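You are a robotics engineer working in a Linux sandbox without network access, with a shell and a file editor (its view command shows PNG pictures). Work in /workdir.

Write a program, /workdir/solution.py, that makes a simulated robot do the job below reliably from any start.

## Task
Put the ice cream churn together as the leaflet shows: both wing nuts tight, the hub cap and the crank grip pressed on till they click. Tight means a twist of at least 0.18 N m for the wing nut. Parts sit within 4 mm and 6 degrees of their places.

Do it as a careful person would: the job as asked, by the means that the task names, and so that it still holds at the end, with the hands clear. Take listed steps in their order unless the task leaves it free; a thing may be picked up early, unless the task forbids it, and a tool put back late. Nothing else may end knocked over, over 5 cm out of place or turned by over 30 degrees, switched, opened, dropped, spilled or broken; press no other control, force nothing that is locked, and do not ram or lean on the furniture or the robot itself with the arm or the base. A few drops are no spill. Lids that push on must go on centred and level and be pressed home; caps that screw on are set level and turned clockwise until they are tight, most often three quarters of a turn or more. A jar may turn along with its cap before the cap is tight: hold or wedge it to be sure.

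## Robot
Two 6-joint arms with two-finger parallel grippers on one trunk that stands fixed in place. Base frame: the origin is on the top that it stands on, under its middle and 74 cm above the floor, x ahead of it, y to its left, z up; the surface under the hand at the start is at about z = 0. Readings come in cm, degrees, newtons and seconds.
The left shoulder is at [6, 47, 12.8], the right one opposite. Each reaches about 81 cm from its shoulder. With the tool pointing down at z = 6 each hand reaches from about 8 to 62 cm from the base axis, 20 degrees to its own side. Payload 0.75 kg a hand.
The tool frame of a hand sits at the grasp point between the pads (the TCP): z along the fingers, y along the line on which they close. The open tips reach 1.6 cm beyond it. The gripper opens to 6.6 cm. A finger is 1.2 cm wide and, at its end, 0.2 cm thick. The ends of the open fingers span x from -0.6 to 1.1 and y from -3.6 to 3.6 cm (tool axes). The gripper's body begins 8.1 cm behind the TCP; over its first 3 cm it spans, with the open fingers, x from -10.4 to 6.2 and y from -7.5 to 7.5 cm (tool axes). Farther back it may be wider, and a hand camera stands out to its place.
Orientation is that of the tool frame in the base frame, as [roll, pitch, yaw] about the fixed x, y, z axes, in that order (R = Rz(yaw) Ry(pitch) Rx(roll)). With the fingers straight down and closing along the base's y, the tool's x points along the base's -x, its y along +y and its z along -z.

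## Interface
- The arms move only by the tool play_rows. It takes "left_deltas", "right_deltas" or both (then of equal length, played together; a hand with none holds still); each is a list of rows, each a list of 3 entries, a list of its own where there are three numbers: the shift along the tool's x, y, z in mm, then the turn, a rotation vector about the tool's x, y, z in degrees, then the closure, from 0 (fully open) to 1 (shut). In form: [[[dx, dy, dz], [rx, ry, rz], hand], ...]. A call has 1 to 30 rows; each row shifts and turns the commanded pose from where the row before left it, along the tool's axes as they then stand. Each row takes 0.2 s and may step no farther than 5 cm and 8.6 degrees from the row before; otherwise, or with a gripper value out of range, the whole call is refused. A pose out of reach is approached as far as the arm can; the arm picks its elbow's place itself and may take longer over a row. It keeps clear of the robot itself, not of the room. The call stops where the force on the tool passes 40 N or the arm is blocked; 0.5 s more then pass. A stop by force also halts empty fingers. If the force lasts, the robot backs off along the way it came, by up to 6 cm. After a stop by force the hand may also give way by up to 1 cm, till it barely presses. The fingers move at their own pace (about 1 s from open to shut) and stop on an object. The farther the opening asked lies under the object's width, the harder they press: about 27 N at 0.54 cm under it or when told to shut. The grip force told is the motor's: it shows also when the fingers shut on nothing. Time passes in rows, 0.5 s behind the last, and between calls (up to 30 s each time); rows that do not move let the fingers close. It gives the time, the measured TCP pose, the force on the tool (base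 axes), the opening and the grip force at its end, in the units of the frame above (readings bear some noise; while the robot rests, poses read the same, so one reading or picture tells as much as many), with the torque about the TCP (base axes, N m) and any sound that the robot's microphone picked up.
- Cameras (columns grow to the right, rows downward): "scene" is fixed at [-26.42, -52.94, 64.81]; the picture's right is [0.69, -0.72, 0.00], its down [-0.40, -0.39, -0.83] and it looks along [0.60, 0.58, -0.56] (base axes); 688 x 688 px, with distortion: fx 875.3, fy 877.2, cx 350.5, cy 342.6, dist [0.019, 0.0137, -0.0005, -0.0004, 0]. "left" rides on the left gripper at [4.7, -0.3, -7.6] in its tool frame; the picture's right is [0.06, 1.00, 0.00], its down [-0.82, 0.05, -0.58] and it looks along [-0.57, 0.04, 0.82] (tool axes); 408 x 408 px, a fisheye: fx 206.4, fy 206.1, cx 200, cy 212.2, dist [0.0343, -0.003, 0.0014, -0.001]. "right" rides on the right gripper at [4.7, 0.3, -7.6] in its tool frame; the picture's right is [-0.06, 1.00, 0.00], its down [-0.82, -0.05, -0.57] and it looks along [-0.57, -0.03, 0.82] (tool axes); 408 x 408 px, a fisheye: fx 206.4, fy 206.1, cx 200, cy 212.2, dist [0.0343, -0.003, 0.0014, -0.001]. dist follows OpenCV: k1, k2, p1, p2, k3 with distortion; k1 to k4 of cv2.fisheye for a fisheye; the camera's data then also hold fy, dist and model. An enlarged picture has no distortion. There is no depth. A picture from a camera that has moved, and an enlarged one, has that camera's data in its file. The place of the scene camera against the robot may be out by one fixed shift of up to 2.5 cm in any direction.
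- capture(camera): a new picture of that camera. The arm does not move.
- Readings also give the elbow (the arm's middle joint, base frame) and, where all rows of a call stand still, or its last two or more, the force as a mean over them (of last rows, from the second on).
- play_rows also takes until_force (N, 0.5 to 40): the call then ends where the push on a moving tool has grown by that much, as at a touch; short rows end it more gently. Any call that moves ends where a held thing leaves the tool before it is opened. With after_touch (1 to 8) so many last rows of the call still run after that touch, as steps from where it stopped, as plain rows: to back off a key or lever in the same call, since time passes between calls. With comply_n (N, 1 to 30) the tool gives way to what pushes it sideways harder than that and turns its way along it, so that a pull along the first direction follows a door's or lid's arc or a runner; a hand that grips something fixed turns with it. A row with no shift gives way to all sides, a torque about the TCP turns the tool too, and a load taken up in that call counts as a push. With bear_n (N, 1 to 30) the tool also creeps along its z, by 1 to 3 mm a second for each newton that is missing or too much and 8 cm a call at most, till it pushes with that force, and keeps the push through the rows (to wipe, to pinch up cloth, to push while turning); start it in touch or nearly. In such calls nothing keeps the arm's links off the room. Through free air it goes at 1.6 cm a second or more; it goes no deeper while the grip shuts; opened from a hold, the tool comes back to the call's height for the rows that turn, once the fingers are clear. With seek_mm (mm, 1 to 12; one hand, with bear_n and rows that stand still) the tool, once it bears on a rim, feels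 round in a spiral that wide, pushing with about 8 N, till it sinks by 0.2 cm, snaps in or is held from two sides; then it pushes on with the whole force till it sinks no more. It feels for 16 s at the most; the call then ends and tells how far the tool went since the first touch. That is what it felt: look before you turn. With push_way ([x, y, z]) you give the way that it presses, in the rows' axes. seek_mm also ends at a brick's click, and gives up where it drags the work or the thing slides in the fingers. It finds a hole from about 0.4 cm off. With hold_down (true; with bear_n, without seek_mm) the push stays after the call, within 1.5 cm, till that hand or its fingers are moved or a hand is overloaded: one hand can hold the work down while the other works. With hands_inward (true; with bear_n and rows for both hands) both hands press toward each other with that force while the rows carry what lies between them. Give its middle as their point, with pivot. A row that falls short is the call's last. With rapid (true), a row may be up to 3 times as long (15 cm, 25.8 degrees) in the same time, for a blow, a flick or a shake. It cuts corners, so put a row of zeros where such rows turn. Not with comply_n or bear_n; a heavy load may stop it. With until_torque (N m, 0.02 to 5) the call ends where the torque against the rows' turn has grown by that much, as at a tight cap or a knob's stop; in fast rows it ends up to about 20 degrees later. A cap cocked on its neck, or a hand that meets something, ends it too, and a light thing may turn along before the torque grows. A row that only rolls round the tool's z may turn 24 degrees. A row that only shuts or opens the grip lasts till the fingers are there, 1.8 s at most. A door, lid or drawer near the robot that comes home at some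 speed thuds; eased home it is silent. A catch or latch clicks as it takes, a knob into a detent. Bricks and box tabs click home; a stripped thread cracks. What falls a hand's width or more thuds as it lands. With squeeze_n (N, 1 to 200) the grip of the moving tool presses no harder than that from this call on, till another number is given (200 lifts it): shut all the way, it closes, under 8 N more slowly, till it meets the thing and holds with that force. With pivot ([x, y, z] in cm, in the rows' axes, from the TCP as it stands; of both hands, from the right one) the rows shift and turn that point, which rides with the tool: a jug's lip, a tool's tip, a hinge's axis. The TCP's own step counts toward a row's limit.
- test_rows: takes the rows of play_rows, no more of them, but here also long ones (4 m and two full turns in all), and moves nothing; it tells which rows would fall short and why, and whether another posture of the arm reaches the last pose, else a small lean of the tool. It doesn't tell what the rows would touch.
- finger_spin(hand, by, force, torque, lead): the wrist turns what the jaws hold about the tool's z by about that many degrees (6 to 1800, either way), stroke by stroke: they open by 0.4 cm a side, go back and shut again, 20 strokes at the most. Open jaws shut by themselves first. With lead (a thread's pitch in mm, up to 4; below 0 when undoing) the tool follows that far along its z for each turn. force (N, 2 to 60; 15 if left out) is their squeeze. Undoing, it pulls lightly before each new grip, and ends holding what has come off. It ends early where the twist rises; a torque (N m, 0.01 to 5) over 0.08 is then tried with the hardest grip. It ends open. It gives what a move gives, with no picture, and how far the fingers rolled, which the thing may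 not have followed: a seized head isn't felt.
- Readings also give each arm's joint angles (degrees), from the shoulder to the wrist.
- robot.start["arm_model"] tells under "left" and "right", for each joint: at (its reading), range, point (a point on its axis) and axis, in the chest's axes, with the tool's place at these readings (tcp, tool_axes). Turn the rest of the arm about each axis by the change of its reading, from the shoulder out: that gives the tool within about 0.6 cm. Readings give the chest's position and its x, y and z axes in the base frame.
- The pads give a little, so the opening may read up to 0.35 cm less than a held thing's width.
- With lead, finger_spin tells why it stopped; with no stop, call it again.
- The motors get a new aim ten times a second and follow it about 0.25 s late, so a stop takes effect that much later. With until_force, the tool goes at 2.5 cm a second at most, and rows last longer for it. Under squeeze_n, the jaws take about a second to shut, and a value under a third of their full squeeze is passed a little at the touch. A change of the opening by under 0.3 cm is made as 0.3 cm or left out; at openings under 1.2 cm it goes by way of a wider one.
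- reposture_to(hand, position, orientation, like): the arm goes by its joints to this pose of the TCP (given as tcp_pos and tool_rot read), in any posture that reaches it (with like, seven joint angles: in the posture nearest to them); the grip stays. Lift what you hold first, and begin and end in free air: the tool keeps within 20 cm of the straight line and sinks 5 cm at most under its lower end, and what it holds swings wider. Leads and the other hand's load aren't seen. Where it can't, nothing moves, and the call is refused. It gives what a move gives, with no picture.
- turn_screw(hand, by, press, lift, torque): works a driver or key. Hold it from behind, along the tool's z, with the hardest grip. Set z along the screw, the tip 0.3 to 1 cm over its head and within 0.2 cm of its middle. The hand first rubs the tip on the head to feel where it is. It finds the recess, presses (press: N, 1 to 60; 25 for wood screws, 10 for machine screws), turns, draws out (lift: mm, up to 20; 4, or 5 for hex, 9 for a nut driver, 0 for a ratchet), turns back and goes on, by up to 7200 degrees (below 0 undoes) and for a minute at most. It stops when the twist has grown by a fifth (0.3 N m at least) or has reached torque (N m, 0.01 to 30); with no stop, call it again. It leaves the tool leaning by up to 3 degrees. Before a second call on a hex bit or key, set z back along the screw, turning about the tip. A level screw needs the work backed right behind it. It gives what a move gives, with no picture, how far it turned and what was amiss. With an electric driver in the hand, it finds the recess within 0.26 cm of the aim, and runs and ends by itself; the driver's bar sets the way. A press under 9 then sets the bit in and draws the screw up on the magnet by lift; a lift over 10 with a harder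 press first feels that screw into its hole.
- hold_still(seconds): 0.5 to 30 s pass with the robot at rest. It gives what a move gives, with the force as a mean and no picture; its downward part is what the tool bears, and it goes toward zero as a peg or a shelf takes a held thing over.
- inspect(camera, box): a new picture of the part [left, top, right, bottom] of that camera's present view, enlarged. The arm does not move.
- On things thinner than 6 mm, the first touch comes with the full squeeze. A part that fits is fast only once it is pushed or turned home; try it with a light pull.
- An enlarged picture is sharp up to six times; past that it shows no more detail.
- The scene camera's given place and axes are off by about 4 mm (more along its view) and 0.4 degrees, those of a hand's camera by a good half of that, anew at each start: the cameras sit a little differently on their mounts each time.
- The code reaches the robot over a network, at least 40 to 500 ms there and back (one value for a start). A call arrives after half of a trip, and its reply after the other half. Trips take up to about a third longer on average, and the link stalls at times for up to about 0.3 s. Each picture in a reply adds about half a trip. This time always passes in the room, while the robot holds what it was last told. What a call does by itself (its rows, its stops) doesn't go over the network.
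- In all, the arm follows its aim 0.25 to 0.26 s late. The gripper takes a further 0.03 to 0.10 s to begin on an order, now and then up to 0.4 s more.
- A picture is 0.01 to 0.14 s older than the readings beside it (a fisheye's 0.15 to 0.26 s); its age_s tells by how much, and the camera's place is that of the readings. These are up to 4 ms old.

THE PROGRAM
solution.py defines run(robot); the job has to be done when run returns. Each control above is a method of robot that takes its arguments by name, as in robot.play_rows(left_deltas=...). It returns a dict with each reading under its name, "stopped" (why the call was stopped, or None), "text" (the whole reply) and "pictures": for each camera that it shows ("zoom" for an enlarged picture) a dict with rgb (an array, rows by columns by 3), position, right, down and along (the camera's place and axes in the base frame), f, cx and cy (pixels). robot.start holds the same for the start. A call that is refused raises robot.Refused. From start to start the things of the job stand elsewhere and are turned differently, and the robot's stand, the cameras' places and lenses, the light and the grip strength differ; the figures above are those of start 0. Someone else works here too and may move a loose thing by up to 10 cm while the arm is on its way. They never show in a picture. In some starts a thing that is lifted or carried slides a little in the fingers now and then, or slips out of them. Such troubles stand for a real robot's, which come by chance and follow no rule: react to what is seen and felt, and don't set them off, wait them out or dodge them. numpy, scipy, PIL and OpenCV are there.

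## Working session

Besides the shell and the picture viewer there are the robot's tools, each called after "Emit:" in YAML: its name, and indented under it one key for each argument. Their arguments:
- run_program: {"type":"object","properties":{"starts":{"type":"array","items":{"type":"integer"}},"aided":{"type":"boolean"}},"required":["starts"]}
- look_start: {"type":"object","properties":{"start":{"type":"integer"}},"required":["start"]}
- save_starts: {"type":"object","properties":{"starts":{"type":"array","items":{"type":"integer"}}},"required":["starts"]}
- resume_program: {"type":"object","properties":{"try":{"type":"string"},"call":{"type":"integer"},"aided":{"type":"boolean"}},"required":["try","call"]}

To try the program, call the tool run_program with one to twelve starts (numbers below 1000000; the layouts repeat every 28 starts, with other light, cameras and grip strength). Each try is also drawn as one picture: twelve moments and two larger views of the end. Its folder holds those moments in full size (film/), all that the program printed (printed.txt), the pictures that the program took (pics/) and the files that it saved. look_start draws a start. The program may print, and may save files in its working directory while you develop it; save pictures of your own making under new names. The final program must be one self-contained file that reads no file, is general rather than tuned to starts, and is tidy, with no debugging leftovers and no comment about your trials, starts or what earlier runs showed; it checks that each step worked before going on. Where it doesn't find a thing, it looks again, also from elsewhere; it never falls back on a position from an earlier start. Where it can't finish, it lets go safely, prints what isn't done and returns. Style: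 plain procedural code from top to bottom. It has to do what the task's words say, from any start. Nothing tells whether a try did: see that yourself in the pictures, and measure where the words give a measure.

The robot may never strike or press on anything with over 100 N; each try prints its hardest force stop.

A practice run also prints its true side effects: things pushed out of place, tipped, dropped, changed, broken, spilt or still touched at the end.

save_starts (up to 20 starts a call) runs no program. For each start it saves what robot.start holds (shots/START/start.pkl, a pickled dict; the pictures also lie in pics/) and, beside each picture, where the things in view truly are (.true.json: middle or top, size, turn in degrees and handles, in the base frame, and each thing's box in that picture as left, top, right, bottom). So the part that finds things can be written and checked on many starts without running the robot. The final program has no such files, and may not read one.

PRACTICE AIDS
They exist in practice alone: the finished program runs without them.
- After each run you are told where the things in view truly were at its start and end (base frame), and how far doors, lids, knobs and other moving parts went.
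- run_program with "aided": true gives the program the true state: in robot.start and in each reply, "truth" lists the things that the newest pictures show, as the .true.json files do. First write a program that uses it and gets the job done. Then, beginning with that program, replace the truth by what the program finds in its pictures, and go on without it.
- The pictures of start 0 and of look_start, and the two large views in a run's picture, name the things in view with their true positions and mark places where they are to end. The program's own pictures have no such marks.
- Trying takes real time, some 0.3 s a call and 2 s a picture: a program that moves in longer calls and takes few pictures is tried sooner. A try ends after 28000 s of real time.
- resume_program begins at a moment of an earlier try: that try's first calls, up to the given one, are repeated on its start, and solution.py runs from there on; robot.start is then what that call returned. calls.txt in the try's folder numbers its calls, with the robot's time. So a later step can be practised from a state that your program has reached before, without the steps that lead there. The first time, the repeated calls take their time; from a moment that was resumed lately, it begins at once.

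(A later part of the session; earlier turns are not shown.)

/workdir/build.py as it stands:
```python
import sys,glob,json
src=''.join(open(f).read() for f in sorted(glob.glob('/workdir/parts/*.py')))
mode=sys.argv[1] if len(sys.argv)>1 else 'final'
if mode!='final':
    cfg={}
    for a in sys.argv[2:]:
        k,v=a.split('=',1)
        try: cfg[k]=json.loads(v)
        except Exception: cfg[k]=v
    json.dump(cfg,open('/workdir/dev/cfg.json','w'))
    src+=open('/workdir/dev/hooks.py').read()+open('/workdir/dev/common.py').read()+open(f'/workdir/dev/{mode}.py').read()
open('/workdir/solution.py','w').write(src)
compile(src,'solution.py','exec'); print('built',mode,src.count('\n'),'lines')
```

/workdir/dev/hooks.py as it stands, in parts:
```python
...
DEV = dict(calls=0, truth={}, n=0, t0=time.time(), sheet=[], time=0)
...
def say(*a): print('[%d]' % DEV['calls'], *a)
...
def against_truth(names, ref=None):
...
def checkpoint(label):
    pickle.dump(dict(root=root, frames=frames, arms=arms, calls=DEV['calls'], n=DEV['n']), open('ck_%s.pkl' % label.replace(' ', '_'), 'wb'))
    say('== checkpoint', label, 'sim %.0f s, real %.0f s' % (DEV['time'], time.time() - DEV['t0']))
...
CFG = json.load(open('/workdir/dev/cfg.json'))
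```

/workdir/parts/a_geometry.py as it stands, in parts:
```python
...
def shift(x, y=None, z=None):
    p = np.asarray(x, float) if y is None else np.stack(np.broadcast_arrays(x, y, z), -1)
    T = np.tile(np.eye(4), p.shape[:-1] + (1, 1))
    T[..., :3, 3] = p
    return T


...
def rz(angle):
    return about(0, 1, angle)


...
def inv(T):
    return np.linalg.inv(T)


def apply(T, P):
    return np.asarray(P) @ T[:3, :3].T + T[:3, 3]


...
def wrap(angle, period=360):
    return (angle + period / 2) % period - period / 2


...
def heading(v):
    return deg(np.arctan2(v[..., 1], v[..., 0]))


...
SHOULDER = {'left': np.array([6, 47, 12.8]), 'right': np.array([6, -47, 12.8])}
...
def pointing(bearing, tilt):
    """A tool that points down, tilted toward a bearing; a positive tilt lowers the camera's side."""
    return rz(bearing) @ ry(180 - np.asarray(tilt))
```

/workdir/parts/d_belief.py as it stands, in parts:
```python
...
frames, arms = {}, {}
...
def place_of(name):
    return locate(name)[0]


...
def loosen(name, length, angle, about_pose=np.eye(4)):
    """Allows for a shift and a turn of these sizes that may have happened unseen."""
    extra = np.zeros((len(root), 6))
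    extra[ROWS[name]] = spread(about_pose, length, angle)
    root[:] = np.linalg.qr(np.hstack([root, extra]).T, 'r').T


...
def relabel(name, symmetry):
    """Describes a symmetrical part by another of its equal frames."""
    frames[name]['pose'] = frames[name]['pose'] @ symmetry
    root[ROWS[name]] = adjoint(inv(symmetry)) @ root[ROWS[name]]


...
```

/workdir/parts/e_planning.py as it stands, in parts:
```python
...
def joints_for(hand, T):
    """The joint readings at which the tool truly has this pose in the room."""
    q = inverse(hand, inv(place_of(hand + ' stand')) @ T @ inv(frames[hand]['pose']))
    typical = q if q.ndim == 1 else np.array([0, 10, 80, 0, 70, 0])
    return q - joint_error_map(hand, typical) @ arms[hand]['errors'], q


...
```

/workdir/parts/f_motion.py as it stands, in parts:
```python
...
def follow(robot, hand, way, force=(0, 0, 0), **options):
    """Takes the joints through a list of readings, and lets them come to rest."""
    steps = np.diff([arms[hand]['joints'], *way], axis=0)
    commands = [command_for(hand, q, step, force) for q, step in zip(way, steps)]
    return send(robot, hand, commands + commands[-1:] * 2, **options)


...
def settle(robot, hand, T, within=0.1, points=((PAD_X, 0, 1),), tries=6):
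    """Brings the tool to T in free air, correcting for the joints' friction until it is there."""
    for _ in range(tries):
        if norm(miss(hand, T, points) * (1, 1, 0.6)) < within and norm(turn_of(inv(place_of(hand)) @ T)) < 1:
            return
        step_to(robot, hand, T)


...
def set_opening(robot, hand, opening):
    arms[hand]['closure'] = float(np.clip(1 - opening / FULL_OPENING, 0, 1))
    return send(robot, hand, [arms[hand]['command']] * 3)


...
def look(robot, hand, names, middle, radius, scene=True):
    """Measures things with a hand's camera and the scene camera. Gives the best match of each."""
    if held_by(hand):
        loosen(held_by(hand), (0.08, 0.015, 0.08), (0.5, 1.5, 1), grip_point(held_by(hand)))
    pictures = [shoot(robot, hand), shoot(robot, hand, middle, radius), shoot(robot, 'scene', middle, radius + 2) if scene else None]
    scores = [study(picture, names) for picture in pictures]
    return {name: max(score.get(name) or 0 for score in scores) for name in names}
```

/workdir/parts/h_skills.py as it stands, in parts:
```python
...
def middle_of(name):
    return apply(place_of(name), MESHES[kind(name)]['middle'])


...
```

View /workdir/pics/a.png

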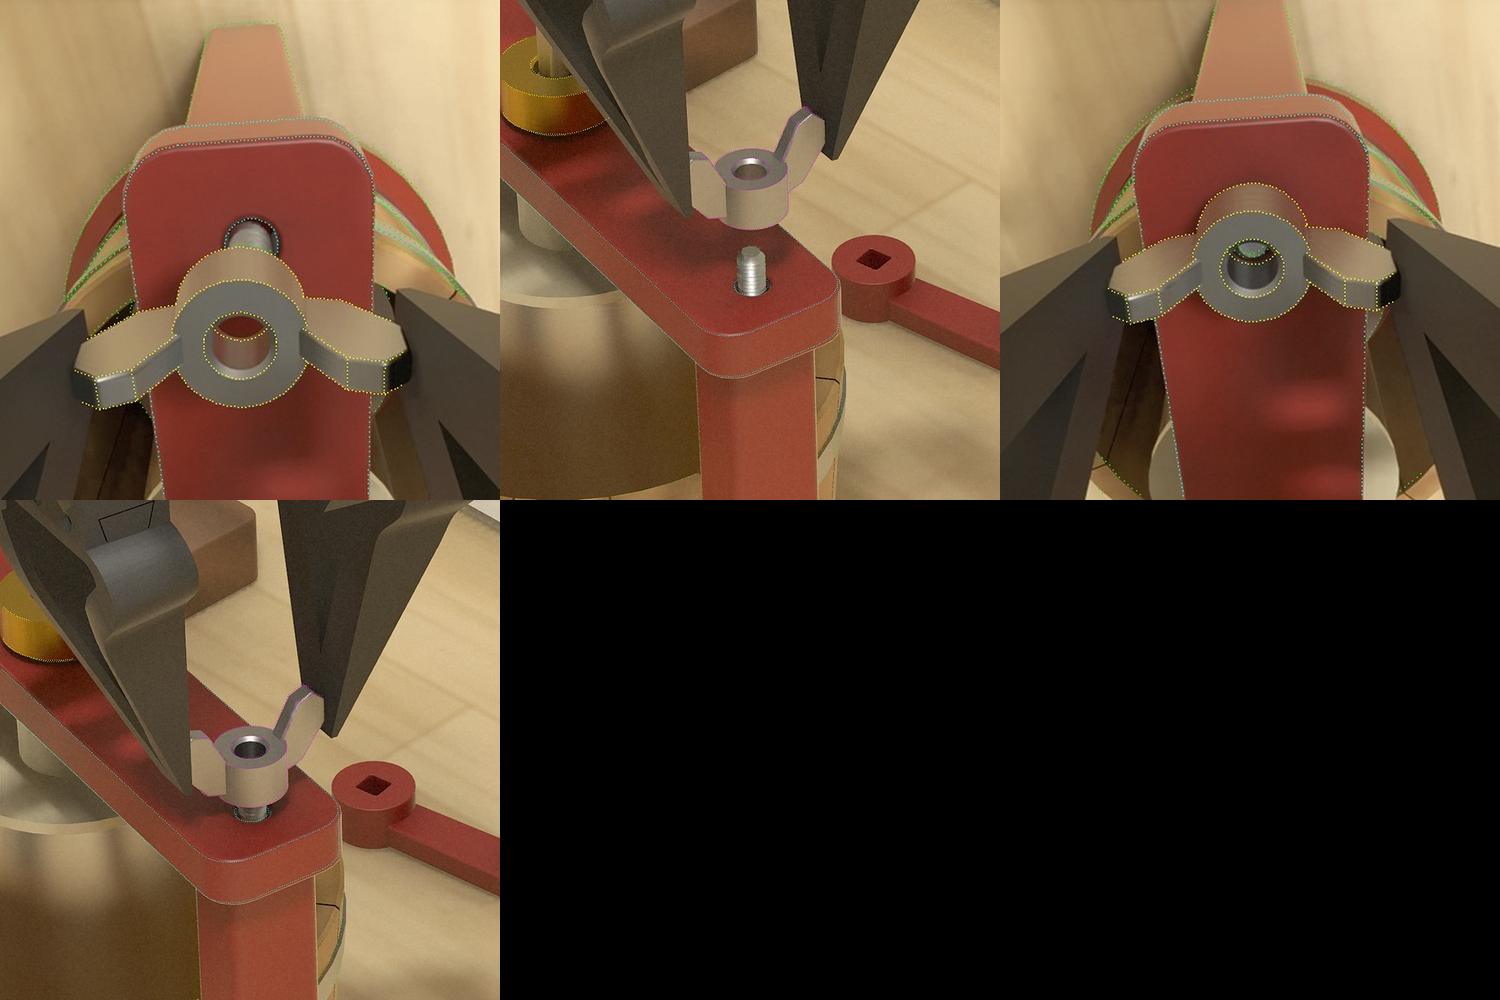

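```bash
cd /workdir; cat > dev/x5.py <<'E'
def tr(robot,hand,name='first nut'):
    robot.capture(camera=hand); against_truth([name],'tub')
def main(robot):
    name,hand='first nut','right'
    tilt=CFG.get('tilt',0)
    def fork(roll,up=0):
        p=apply(place_of(name),(0,0,0.8))
        return shift(p)@pointing(heading(p-SHOULDER[hand]),tilt)@rz(roll)@shift(-0.4,0,-1.6-up)
    def across():
        T=inv(fork(0))@place_of(name)
        return wrap(heading(T[:3,0]),180)
    def spin(a,b,step,**o):
        way=[joints_for(hand,fork(r))[0] for r in np.linspace(a,b,int(abs(b-a)/step)+2)[1:]]
        return follow(robot,hand,way,**o)
    set_opening(robot,hand,5.5)
    roll=inv(fork(0))@place_of(hand); roll=heading(roll[:3,0])
    for i in range(14):
        a=wrap(across()+70,180)-70
        spin(roll,a,7.5)
        settle(robot,hand,fork(a),0.12,tries=2)
        look(robot,hand,['tub','bridge',name],middle_of(name),3,False)
        say('nut z',frames[name]['pose'][:3,3],'a',a,across()); against_truth([name],'tub')
        if frames[name]['pose'][2,3]<16.86: break
        set_opening(robot,hand,2.0)
        r=spin(a,150,7.5,until_torque=0.12)
        roll=heading((inv(fork(0))@place_of(hand))[:3,0])
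        say('stroke',i,'roll',roll,'torque',r[hand+'_torque'],'F',r[hand+'_ft_force'])
        set_opening(robot,hand,5.5)
        relabel(name,shift(0,0,-0.05)@rz(-(roll-a-55)))
        loosen(name,(0.01,0.01,0.05),(0.2,0.2,12))
        if r['stopped']: break
    checkpoint('near')
E
python build.py x5 resume=/workdir/runs/022_start0/ck_released.pkl tilt=14
```

```text
built x5 1352 lines
```

Emit:
resume_program:
  try: "022_start0"
  call: 393
  aided: true

```text
start 0: the program ran to its end; ended at 665 s after 109 calls; force stops 0; side effects: none; picture: runs/023_start0/film.png
truly, at the start (base frame, cm): churn tub middle [18.2, 3.6, 8.8], turned -101.0 degrees; freezer can middle [18.9, 22.7, 5.8], turned 106.0 degrees; dasher middle [21.3, 32.6, 9.0], turned 75.0 degrees; can lid middle [32.7, 47.0, 1.2], turned 127.0 degrees; churn bridge middle [30.9, -17.5, 0.6], turned -90.0 degrees; brass bush middle [42.4, -5.4, 1.1], turned 62.0 degrees; churn crank middle [34.3, 7.0, 1.4], turned -81.0 degrees; wing nut middle [10.4, -13.3, 0.8], turned 101.0 degrees; wing nut middle [29.9, -31.1, 0.8], turned -150.0 degrees; hub cap middle [46.0, -20.8, 0.9], turned 79.0 degrees; crank grip middle [30.8, -3.4, 1.2], turned 109.0 degrees; dasher block middle [36.8, 29.5, 1.2], turned -90.0 degrees; ice cream churn leaflet middle [56.8, 7.0, 13.3], turned -93.0 degrees; pump collar middle [32.8, -49.0, 1.7], turned -90.0 degrees
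truly, at the end (base frame, cm): churn tub middle [18.4, 3.3, 8.8], turned -98.0 degrees; freezer can middle [18.4, 3.3, 7.6], turned 96.0 degrees; dasher middle [18.4, 3.3, 11.2], turned 81.0 degrees; can lid middle [18.4, 3.2, 13.9], turned 52.0 degrees; churn bridge middle [18.3, 3.3, 16.2], turned -98.0 degrees; brass bush middle [18.4, 3.3, 17.0], turned 97.0 degrees; churn crank middle [34.3, 7.0, 1.4], turned -81.0 degrees; wing nut middle [17.2, -4.8, 17.8], turned 151.0 degrees; wing nut middle [29.9, -31.1, 0.8], turned -150.0 degrees; hub cap middle [46.0, -20.8, 0.9], turned 79.0 degrees; crank grip middle [30.8, -3.4, 1.2], turned 109.0 degrees; ice cream churn leaflet middle [56.8, 7.0, 13.3], turned -93.0 degrees; dasher block middle [36.8, 29.5, 1.2], turned -90.0 degrees
```

```bash
cd /workdir; grep -v '^left_\|^chest' $(ls -d runs/* | tail -1)/log.txt
```

```text
[399]   pic 1 right camera f206 bridge 0.79 tub 0.75 first nut 0.71
[399]   pic 2 right camera f615 tub 0.66 bridge 0.79 first nut 0.68
[399] nut z [ 8.2  -0.01 17.35] a -92.89036379529512 87.14401329590083
[399]    truth first nut [16.6, -4.5, 18.4] yaw -11.0 tilt 0 | belief-truth [ 0.03  0.07 -0.03] yaw -11 tilt 0.4
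[402] stroke 0 roll 149.3016039377469 torque [-0.02, -0.05, 0.05] F [1.3, 7.2, 1.1]
[409]   pic 3 right camera f206 bridge 0.75 tub 0.77 first nut 0.73
[409]   pic 4 right camera f610 tub 0.68 bridge 0.79 first nut 0.69
[409] nut z [ 8.21 -0.01 17.32] a -85.87780963050758 -76.37042421486885
[409]    truth first nut [16.6, -4.5, 18.3] yaw 152.0 tilt 0 | belief-truth [0.03 0.06 0.03] yaw 152 tilt 0.1
[412] stroke 1 roll 149.67448635178005 torque [-0.07, 0.01, 0.06] F [1.4, 6.3, 1.2]
[418]   pic 5 right camera f206 bridge 0.76 tub 0.74 first nut 0.74
[418]   pic 6 right camera f621 tub 0.68 bridge 0.78 first nut 0.68
[418] nut z [ 8.21 -0.02 17.27] a -75.83268334414922 -76.34968560594736
[418]    truth first nut [16.6, -4.5, 18.3] yaw -28.0 tilt 0 | belief-truth [ 0.02  0.06 -0.02] yaw -28 tilt 0.0
[421] stroke 2 roll 149.42089473394014 torque [0.08, -0.03, 0.05] F [1.3, 6.0, 0.7]
[428]   pic 7 right camera f206 bridge 0.77 tub 0.74 first nut 0.71
[428]   pic 8 right camera f622 tub 0.67 bridge 0.78 first nut 0.67
[428] nut z [ 8.21 -0.02 17.23] a -85.8213857757828 -76.18215023459322
[428]    truth first nut [16.6, -4.5, 18.2] yaw 152.0 tilt 0 | belief-truth [0.02 0.06 0.04] yaw 152 tilt 0.1
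[431] stroke 3 roll 149.7548101463742 torque [0.04, -0.03, 0.0] F [1.2, 3.4, -0.1]
[438]   pic 9 right camera f206 bridge 0.74 tub 0.74 first nut 0.75
[438]   pic 10 right camera f610 tub 0.68 bridge 0.77 first nut 0.69
[438] nut z [ 8.21 -0.02 17.17] a -75.62105671612268 -77.33519171069553
[438]    truth first nut [16.6, -4.5, 18.2] yaw -27.0 tilt 0 | belief-truth [ 0.02  0.06 -0.01] yaw -27 tilt 0.1
[441] stroke 4 roll 149.4896036742442 torque [0.07, -0.1, 0.0] F [1.6, 6.5, 1.4]
[447]   pic 11 right camera f206 bridge 0.76 tub 0.75 first nut 0.72
[447]   pic 12 right camera f619 tub 0.68 bridge 0.78 first nut 0.70
[447] nut z [ 8.21 -0.02 17.13] a -86.94248732512006 -75.20268350445531
[447]    truth first nut [16.6, -4.5, 18.1] yaw 151.0 tilt 0 | belief-truth [0.02 0.05 0.05] yaw 151 tilt 0.2
[450] stroke 5 roll 149.3184340825049 torque [-0.08, 0.0, 0.04] F [1.6, 6.5, 3.2]
[457]   pic 13 right camera f206 bridge 0.73 tub 0.75 first nut 0.75
[457]   pic 14 right camera f620 tub 0.66 bridge 0.77 first nut 0.68
[457] nut z [ 8.21 -0.03 17.08] a -73.97411098128626 -76.38042489925014
[457]    truth first nut [16.6, -4.5, 18.1] yaw -28.0 tilt 0 | belief-truth [ 0.02  0.05 -0.01] yaw -28 tilt 0.2
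[460] stroke 6 roll 148.94798150594406 torque [0.03, -0.01, 0.0] F [0.5, 5.4, 1.3]
[466]   pic 15 right camera f206 bridge 0.75 tub 0.76 first nut 0.70
[466]   pic 16 right camera f615 tub 0.70 bridge 0.78 first nut 0.69
[466] nut z [ 8.21 -0.03 17.03] a -88.1163842574008 -74.89465828768726
[466]    truth first nut [16.6, -4.5, 18.0] yaw 151.0 tilt 0 | belief-truth [0.02 0.05 0.05] yaw 151 tilt 0.3
[469] stroke 7 roll 149.0863964237594 torque [0.13, -0.03, 0.02] F [1.5, 5.8, 0.8]
[475]   pic 17 right camera f206 bridge 0.74 tub 0.73 first nut 0.73
[475]   pic 18 right camera f616 tub 0.67 bridge 0.78 first nut 0.68
[475] nut z [ 8.21 -0.03 16.97] a -72.7476184293533 -77.67701004859737
[475]    truth first nut [16.6, -4.5, 18.0] yaw -27.0 tilt 0 | belief-truth [ 0.01  0.05 -0.02] yaw -27 tilt 0.4
[478] stroke 8 roll 148.99831342251005 torque [0.11, -0.01, 0.05] F [0.2, 5.2, 1.4]
[484]   pic 19 right camera f206 bridge 0.76 tub 0.74 first nut 0.70
[484]   pic 20 right camera f611 tub 0.67 bridge 0.79 first nut 0.67
[484] nut z [ 8.21 -0.03 16.93] a -90.55142114273295 -71.03091056365963
[484]    truth first nut [16.6, -4.5, 17.9] yaw 147.0 tilt 0 | belief-truth [0.02 0.05 0.05] yaw 147 tilt 0.4
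[487] stroke 9 roll 149.0995460366523 torque [-0.15, 0.0, 0.06] F [-1.4, -3.4, 4.8]
[493]   pic 21 right camera f206 bridge 0.43 tub 0.63 first nut 0.29
[493]   pic 22 right camera f623 tub 0.47 bridge 0.26 first nut 0.13
[493] nut z [ 8.21 -0.03 16.88] a -66.48400408038867 -66.49511384249031
[493]    truth first nut [17.2, -4.8, 17.9] yaw 9.0 tilt 0 | belief-truth [-0.38  0.05 -0.  ] yaw -38 tilt 0.4
[496] stroke 10 roll 150.08029200572207 torque [0.0, -0.07, 0.03] F [2.0, 2.4, 0.6]
[502]   pic 23 right camera f206 tub 0.67 bridge 0.43 first nut 0.30
[502]   pic 24 right camera f623 tub 0.45 bridge 0.24 first nut 0.26
[502] nut z [ 8.21 -0.03 16.83] a -84.45461592899383 -84.45313716735171
[502]    truth first nut [17.2, -4.8, 17.8] yaw 151.0 tilt 0 | belief-truth [-0.39  0.05  0.05] yaw 160 tilt 0.4
[502] == checkpoint near sim 664 s, real 291 s
[502] == checkpoint end sim 664 s, real 291 s
```

```bash
cd /workdir; cat > dev/x6.py <<'E'
def main(robot):
    name,hand='first nut','right'
    tilt=CFG.get('tilt',0)
    def fork(roll,up=0):
        p=apply(place_of(name),(0,0,0.9))
        return shift(p)@pointing(heading(p-SHOULDER[hand]),tilt)@rz(roll)@shift(-0.4,0,-1.6-up)
    def across():
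        T=inv(fork(0))@place_of(name)
        return wrap(heading(T[:3,0]),180)
    def spin(a,b,step,**o):
        way=[joints_for(hand,fork(r))[0] for r in np.linspace(a,b,int(abs(b-a)/step)+2)[1:]]
        return follow(robot,hand,way,**o)
    def now(): return heading((inv(fork(0))@place_of(hand))[:3,0])
    loosen('tub',(0.4,0.4,0),(0,0,3)); loosen(name,0,(0,0,10))
    look(robot,hand,['tub','bridge',name],middle_of(name),3); against_truth([name],'tub')
    a=wrap(across()+70,180)-70
    spin(now(),a,7.5)
    settle(robot,hand,fork(a),0.1)
    look(robot,hand,['tub','bridge',name],middle_of(name),3); say('nut z',frames[name]['pose'][:3,3],'bridge',frames['bridge']['pose'][:3,3])
    set_opening(robot,hand,2.0)
    spin(a,a+45,7.5)
    checkpoint('forked')
    b=a+45
    while b<160:
        r=spin(now(),b+5,7.5); b+=5
        robot.capture(camera=hand)
        t=[t for t in DEV['truth'] if t['name']=='wing nut' and t['centre'][2]>10][0]; u=[t for t in DEV['truth'] if t['name']=='churn bridge'][0]
        say('cmd %.1f roll %.1f'%(b,now()),'torque',r[hand+'_torque'],'F',r[hand+'_mean force'],'nut',t['yaw'],t['centre'],'bridge',u['yaw'],u['centre'])
        if abs(r[hand+'_torque'][2])>0.4: break
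E
python build.py x6 resume=/workdir/runs/023_start0/ck_near.pkl tilt=14
```

```text
built x6 1349 lines
```

Emit:
resume_program:
  try: "023_start0"
  call: 502
  aided: true

```text
start 0: the program ran to its end; ended at 730 s after 89 calls; force stops 0; side effects: ch nut0 is still touched; picture: runs/024_start0/film.png
truly, at the start (base frame, cm): churn tub middle [18.2, 3.6, 8.8], turned -101.0 degrees; freezer can middle [18.9, 22.7, 5.8], turned 106.0 degrees; dasher middle [21.3, 32.6, 9.0], turned 75.0 degrees; can lid middle [32.7, 47.0, 1.2], turned 127.0 degrees; churn bridge middle [30.9, -17.5, 0.6], turned -90.0 degrees; brass bush middle [42.4, -5.4, 1.1], turned 62.0 degrees; churn crank middle [34.3, 7.0, 1.4], turned -81.0 degrees; wing nut middle [10.4, -13.3, 0.8], turned 101.0 degrees; wing nut middle [29.9, -31.1, 0.8], turned -150.0 degrees; hub cap middle [46.0, -20.8, 0.9], turned 79.0 degrees; crank grip middle [30.8, -3.4, 1.2], turned 109.0 degrees; dasher block middle [36.8, 29.5, 1.2], turned -90.0 degrees; ice cream churn leaflet middle [56.8, 7.0, 13.3], turned -93.0 degrees; pump collar middle [32.8, -49.0, 1.7], turned -90.0 degrees
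truly, at the end (base frame, cm): churn tub middle [18.4, 3.3, 8.8], turned -98.0 degrees; freezer can middle [18.4, 3.3, 7.6], turned 96.0 degrees; dasher middle [18.4, 3.3, 11.2], turned 81.0 degrees; can lid middle [18.4, 3.2, 13.9], turned 52.0 degrees; churn bridge middle [18.3, 3.3, 16.2], turned -98.0 degrees; brass bush middle [18.4, 3.3, 17.0], turned 97.0 degrees; churn crank middle [34.3, 7.0, 1.4], turned -81.0 degrees; wing nut middle [17.2, -4.8, 17.8], turned -29.0 degrees; wing nut middle [29.9, -31.1, 0.8], turned -150.0 degrees; hub cap middle [46.0, -20.8, 0.9], turned 79.0 degrees; crank grip middle [30.8, -3.4, 1.2], turned 109.0 degrees; ice cream churn leaflet middle [56.8, 7.0, 13.3], turned -93.0 degrees; dasher block middle [36.8, 29.5, 1.2], turned -90.0 degrees
```

```bash
cd /workdir; grep -v '^left_\|^chest' $(ls -d runs/* | tail -1)/log.txt
```

```text
[505]   pic 1 right camera f206 tub 0.76 bridge 0.74 first nut 0.69
[505]   pic 2 right camera f627 tub 0.65 bridge 0.78 first nut 0.71
[505]   pic 3 scene f5238 tub 0.64 bridge 0.79 first nut 0.58
[505]    truth first nut [17.2, -4.8, 17.8] yaw 151.0 tilt 0 | belief-truth [ 0.06 -0.03  0.02] yaw 151 tilt 0.6
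[513]   pic 4 right camera f206 bridge 0.74 tub 0.74 first nut 0.69
[513]   pic 5 right camera f621 tub 0.65 bridge 0.77 first nut 0.68
[513]   pic 6 scene f5245 tub 0.63 bridge 0.80 first nut 0.55
[513] nut z [ 8.21 -0.02 16.8 ] bridge [ 0.08 -0.06 15.64]
[515] == checkpoint forked sim 678 s, real 238 s
[517] cmd -26.4 roll -26.7 torque [-0.11, 0.0, 0.01] F [1.66, 5.27, 1.56] nut 143.0 [17.2, -4.8, 17.8] bridge -98.0 [18.3, 3.3, 16.2]
[519] cmd -21.4 roll -21.8 torque [0.04, -0.07, 0.04] F [0.73, -0.63, -1.46] nut 139.0 [17.2, -4.8, 17.8] bridge -98.0 [18.3, 3.3, 16.2]
[521] cmd -16.4 roll -16.3 torque [0.09, 0.0, 0.02] F [0.12, -3.31, -1.18] nut 134.0 [17.2, -4.8, 17.8] bridge -98.0 [18.3, 3.3, 16.2]
[523] cmd -11.4 roll -11.6 torque [-0.04, 0.03, 0.0] F [1.84, 5.51, 1.0] nut 128.0 [17.2, -4.8, 17.8] bridge -98.0 [18.3, 3.3, 16.2]
[525] cmd -6.4 roll -6.3 torque [0.11, -0.03, 0.01] F [-0.24, -3.82, -1.13] nut 125.0 [17.2, -4.8, 17.8] bridge -98.0 [18.3, 3.3, 16.2]
[527] cmd -1.4 roll -1.5 torque [0.1, -0.05, 0.06] F [0.46, -0.97, -0.86] nut 118.0 [17.2, -4.8, 17.8] bridge -98.0 [18.3, 3.3, 16.2]
[529] cmd 3.6 roll 3.6 torque [-0.09, -0.01, 0.06] F [1.37, 2.11, 1.24] nut 116.0 [17.2, -4.8, 17.8] bridge -98.0 [18.3, 3.3, 16.2]
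[531] cmd 8.6 roll 8.6 torque [0.09, -0.02, 0.04] F [2.02, 3.75, 0.67] nut 111.0 [17.2, -4.8, 17.8] bridge -98.0 [18.3, 3.3, 16.2]
[533] cmd 13.6 roll 13.4 torque [0.04, -0.02, 0.07] F [-0.27, -3.1, -2.47] nut 107.0 [17.2, -4.8, 17.8] bridge -98.0 [18.3, 3.3, 16.2]
[535] cmd 18.6 roll 18.7 torque [-0.13, 0.0, 0.02] F [1.24, 2.49, 1.36] nut 101.0 [17.2, -4.8, 17.8] bridge -98.0 [18.3, 3.3, 16.2]
[537] cmd 23.6 roll 23.5 torque [-0.12, -0.02, 0.03] F [0.01, 1.87, -0.05] nut 97.0 [17.2, -4.8, 17.8] bridge -98.0 [18.3, 3.3, 16.2]
[539] cmd 28.6 roll 28.7 torque [0.01, 0.02, 0.0] F [0.23, 1.11, -0.86] nut 93.0 [17.2, -4.8, 17.8] bridge -98.0 [18.3, 3.3, 16.2]
[541] cmd 33.6 roll 33.5 torque [-0.08, -0.02, 0.08] F [0.57, 3.27, 0.46] nut 88.0 [17.2, -4.8, 17.8] bridge -98.0 [18.3, 3.3, 16.2]
[543] cmd 38.6 roll 38.7 torque [0.1, -0.01, 0.02] F [0.49, 3.33, 0.22] nut 83.0 [17.2, -4.8, 17.8] bridge -98.0 [18.3, 3.3, 16.2]
[545] cmd 43.6 roll 43.5 torque [-0.1, 0.06, 0.0] F [1.7, 5.45, 1.06] nut 79.0 [17.2, -4.8, 17.8] bridge -98.0 [18.3, 3.3, 16.2]
[547] cmd 48.6 roll 48.3 torque [-0.13, 0.01, 0.04] F [0.65, 3.18, 0.98] nut 74.0 [17.2, -4.8, 17.8] bridge -98.0 [18.3, 3.3, 16.2]
[549] cmd 53.6 roll 53.2 torque [-0.13, -0.01, 0.03] F [0.53, 4.12, 0.37] nut 70.0 [17.2, -4.8, 17.8] bridge -98.0 [18.3, 3.3, 16.2]
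[551] cmd 58.6 roll 58.4 torque [-0.06, 0.06, 0.02] F [0.65, 4.02, 0.1] nut 65.0 [17.2, -4.8, 17.8] bridge -98.0 [18.3, 3.3, 16.2]
[553] cmd 63.6 roll 63.5 torque [-0.1, 0.06, 0.02] F [0.58, 4.63, 0.73] nut 60.0 [17.2, -4.8, 17.8] bridge -98.0 [18.3, 3.3, 16.2]
[555] cmd 68.6 roll 68.7 torque [-0.02, 0.03, 0.04] F [0.55, 2.92, -0.21] nut 54.0 [17.2, -4.8, 17.8] bridge -98.0 [18.3, 3.3, 16.2]
[557] cmd 73.6 roll 73.2 torque [0.07, -0.05, 0.01] F [-0.73, 2.8, -0.38] nut 49.0 [17.2, -4.8, 17.8] bridge -98.0 [18.3, 3.3, 16.2]
[559] cmd 78.6 roll 78.5 torque [-0.09, 0.01, 0.06] F [0.22, 4.8, 1.61] nut 44.0 [17.2, -4.8, 17.8] bridge -98.0 [18.3, 3.3, 16.2]
[561] cmd 83.6 roll 83.4 torque [0.11, -0.02, 0.03] F [-0.91, 2.27, 2.69] nut 37.0 [17.2, -4.8, 17.8] bridge -98.0 [18.3, 3.3, 16.2]
[563] cmd 88.6 roll 88.3 torque [0.11, -0.03, 0.05] F [-1.59, 1.0, -1.99] nut 32.0 [17.2, -4.8, 17.8] bridge -98.0 [18.3, 3.3, 16.2]
[565] cmd 93.6 roll 93.4 torque [-0.1, 0.01, 0.05] F [-0.95, 3.39, 1.76] nut 27.0 [17.2, -4.8, 17.8] bridge -98.0 [18.3, 3.3, 16.2]
[567] cmd 98.6 roll 98.4 torque [-0.03, 0.07, 0.03] F [0.32, 6.6, 1.11] nut 20.0 [17.2, -4.8, 17.8] bridge -98.0 [18.3, 3.3, 16.2]
[569] cmd 103.6 roll 103.3 torque [-0.07, 0.01, -0.03] F [-2.66, -1.26, 1.67] nut 17.0 [17.2, -4.8, 17.8] bridge -98.0 [18.3, 3.3, 16.2]
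[571] cmd 108.6 roll 108.4 torque [0.16, -0.01, 0.04] F [-2.16, -0.71, 1.34] nut 13.0 [17.2, -4.8, 17.8] bridge -98.0 [18.3, 3.3, 16.2]
[573] cmd 113.6 roll 113.1 torque [-0.06, 0.02, 0.03] F [-1.1, 5.17, 2.98] nut 8.0 [17.2, -4.8, 17.8] bridge -98.0 [18.3, 3.3, 16.2]
[575] cmd 118.6 roll 118.1 torque [0.07, -0.06, 0.03] F [-1.5, 1.53, 5.39] nut 3.0 [17.2, -4.8, 17.8] bridge -98.0 [18.3, 3.3, 16.2]
[577] cmd 123.6 roll 123.1 torque [-0.01, 0.03, 0.06] F [-1.57, 1.59, 8.02] nut -1.0 [17.2, -4.8, 17.8] bridge -98.0 [18.3, 3.3, 16.2]
[579] cmd 128.6 roll 127.7 torque [-0.04, -0.06, 0.09] F [-1.06, 3.91, 7.99] nut -5.0 [17.2, -4.8, 17.8] bridge -98.0 [18.3, 3.3, 16.2]
[581] cmd 133.6 roll 132.3 torque [-0.08, -0.05, 0.13] F [-0.9, 5.57, 7.76] nut -9.0 [17.2, -4.8, 17.8] bridge -98.0 [18.3, 3.3, 16.2]
[583] cmd 138.6 roll 136.7 torque [-0.08, -0.14, 0.25] F [-1.07, 4.03, 9.04] nut -13.0 [17.2, -4.8, 17.8] bridge -98.0 [18.3, 3.3, 16.2]
[585] cmd 143.6 roll 141.5 torque [0.02, -0.1, 0.27] F [-0.54, 7.92, 1.67] nut -17.0 [17.2, -4.8, 17.8] bridge -98.0 [18.3, 3.2, 16.2]
[587] cmd 148.6 roll 146.1 torque [0.04, -0.14, 0.27] F [-0.88, 4.92, 8.68] nut -21.0 [17.2, -4.8, 17.8] bridge -98.0 [18.3, 3.2, 16.2]
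[589] cmd 153.6 roll 150.3 torque [-0.14, -0.15, 0.38] F [-0.99, 5.51, 10.28] nut -25.0 [17.2, -4.8, 17.8] bridge -98.0 [18.3, 3.3, 16.2]
[591] cmd 158.6 roll 155.3 torque [-0.05, -0.07, 0.43] F [0.62, 5.58, 3.68] nut -29.0 [17.2, -4.8, 17.8] bridge -98.0 [18.3, 3.3, 16.2]
[591] == checkpoint end sim 730 s, real 354 s
```

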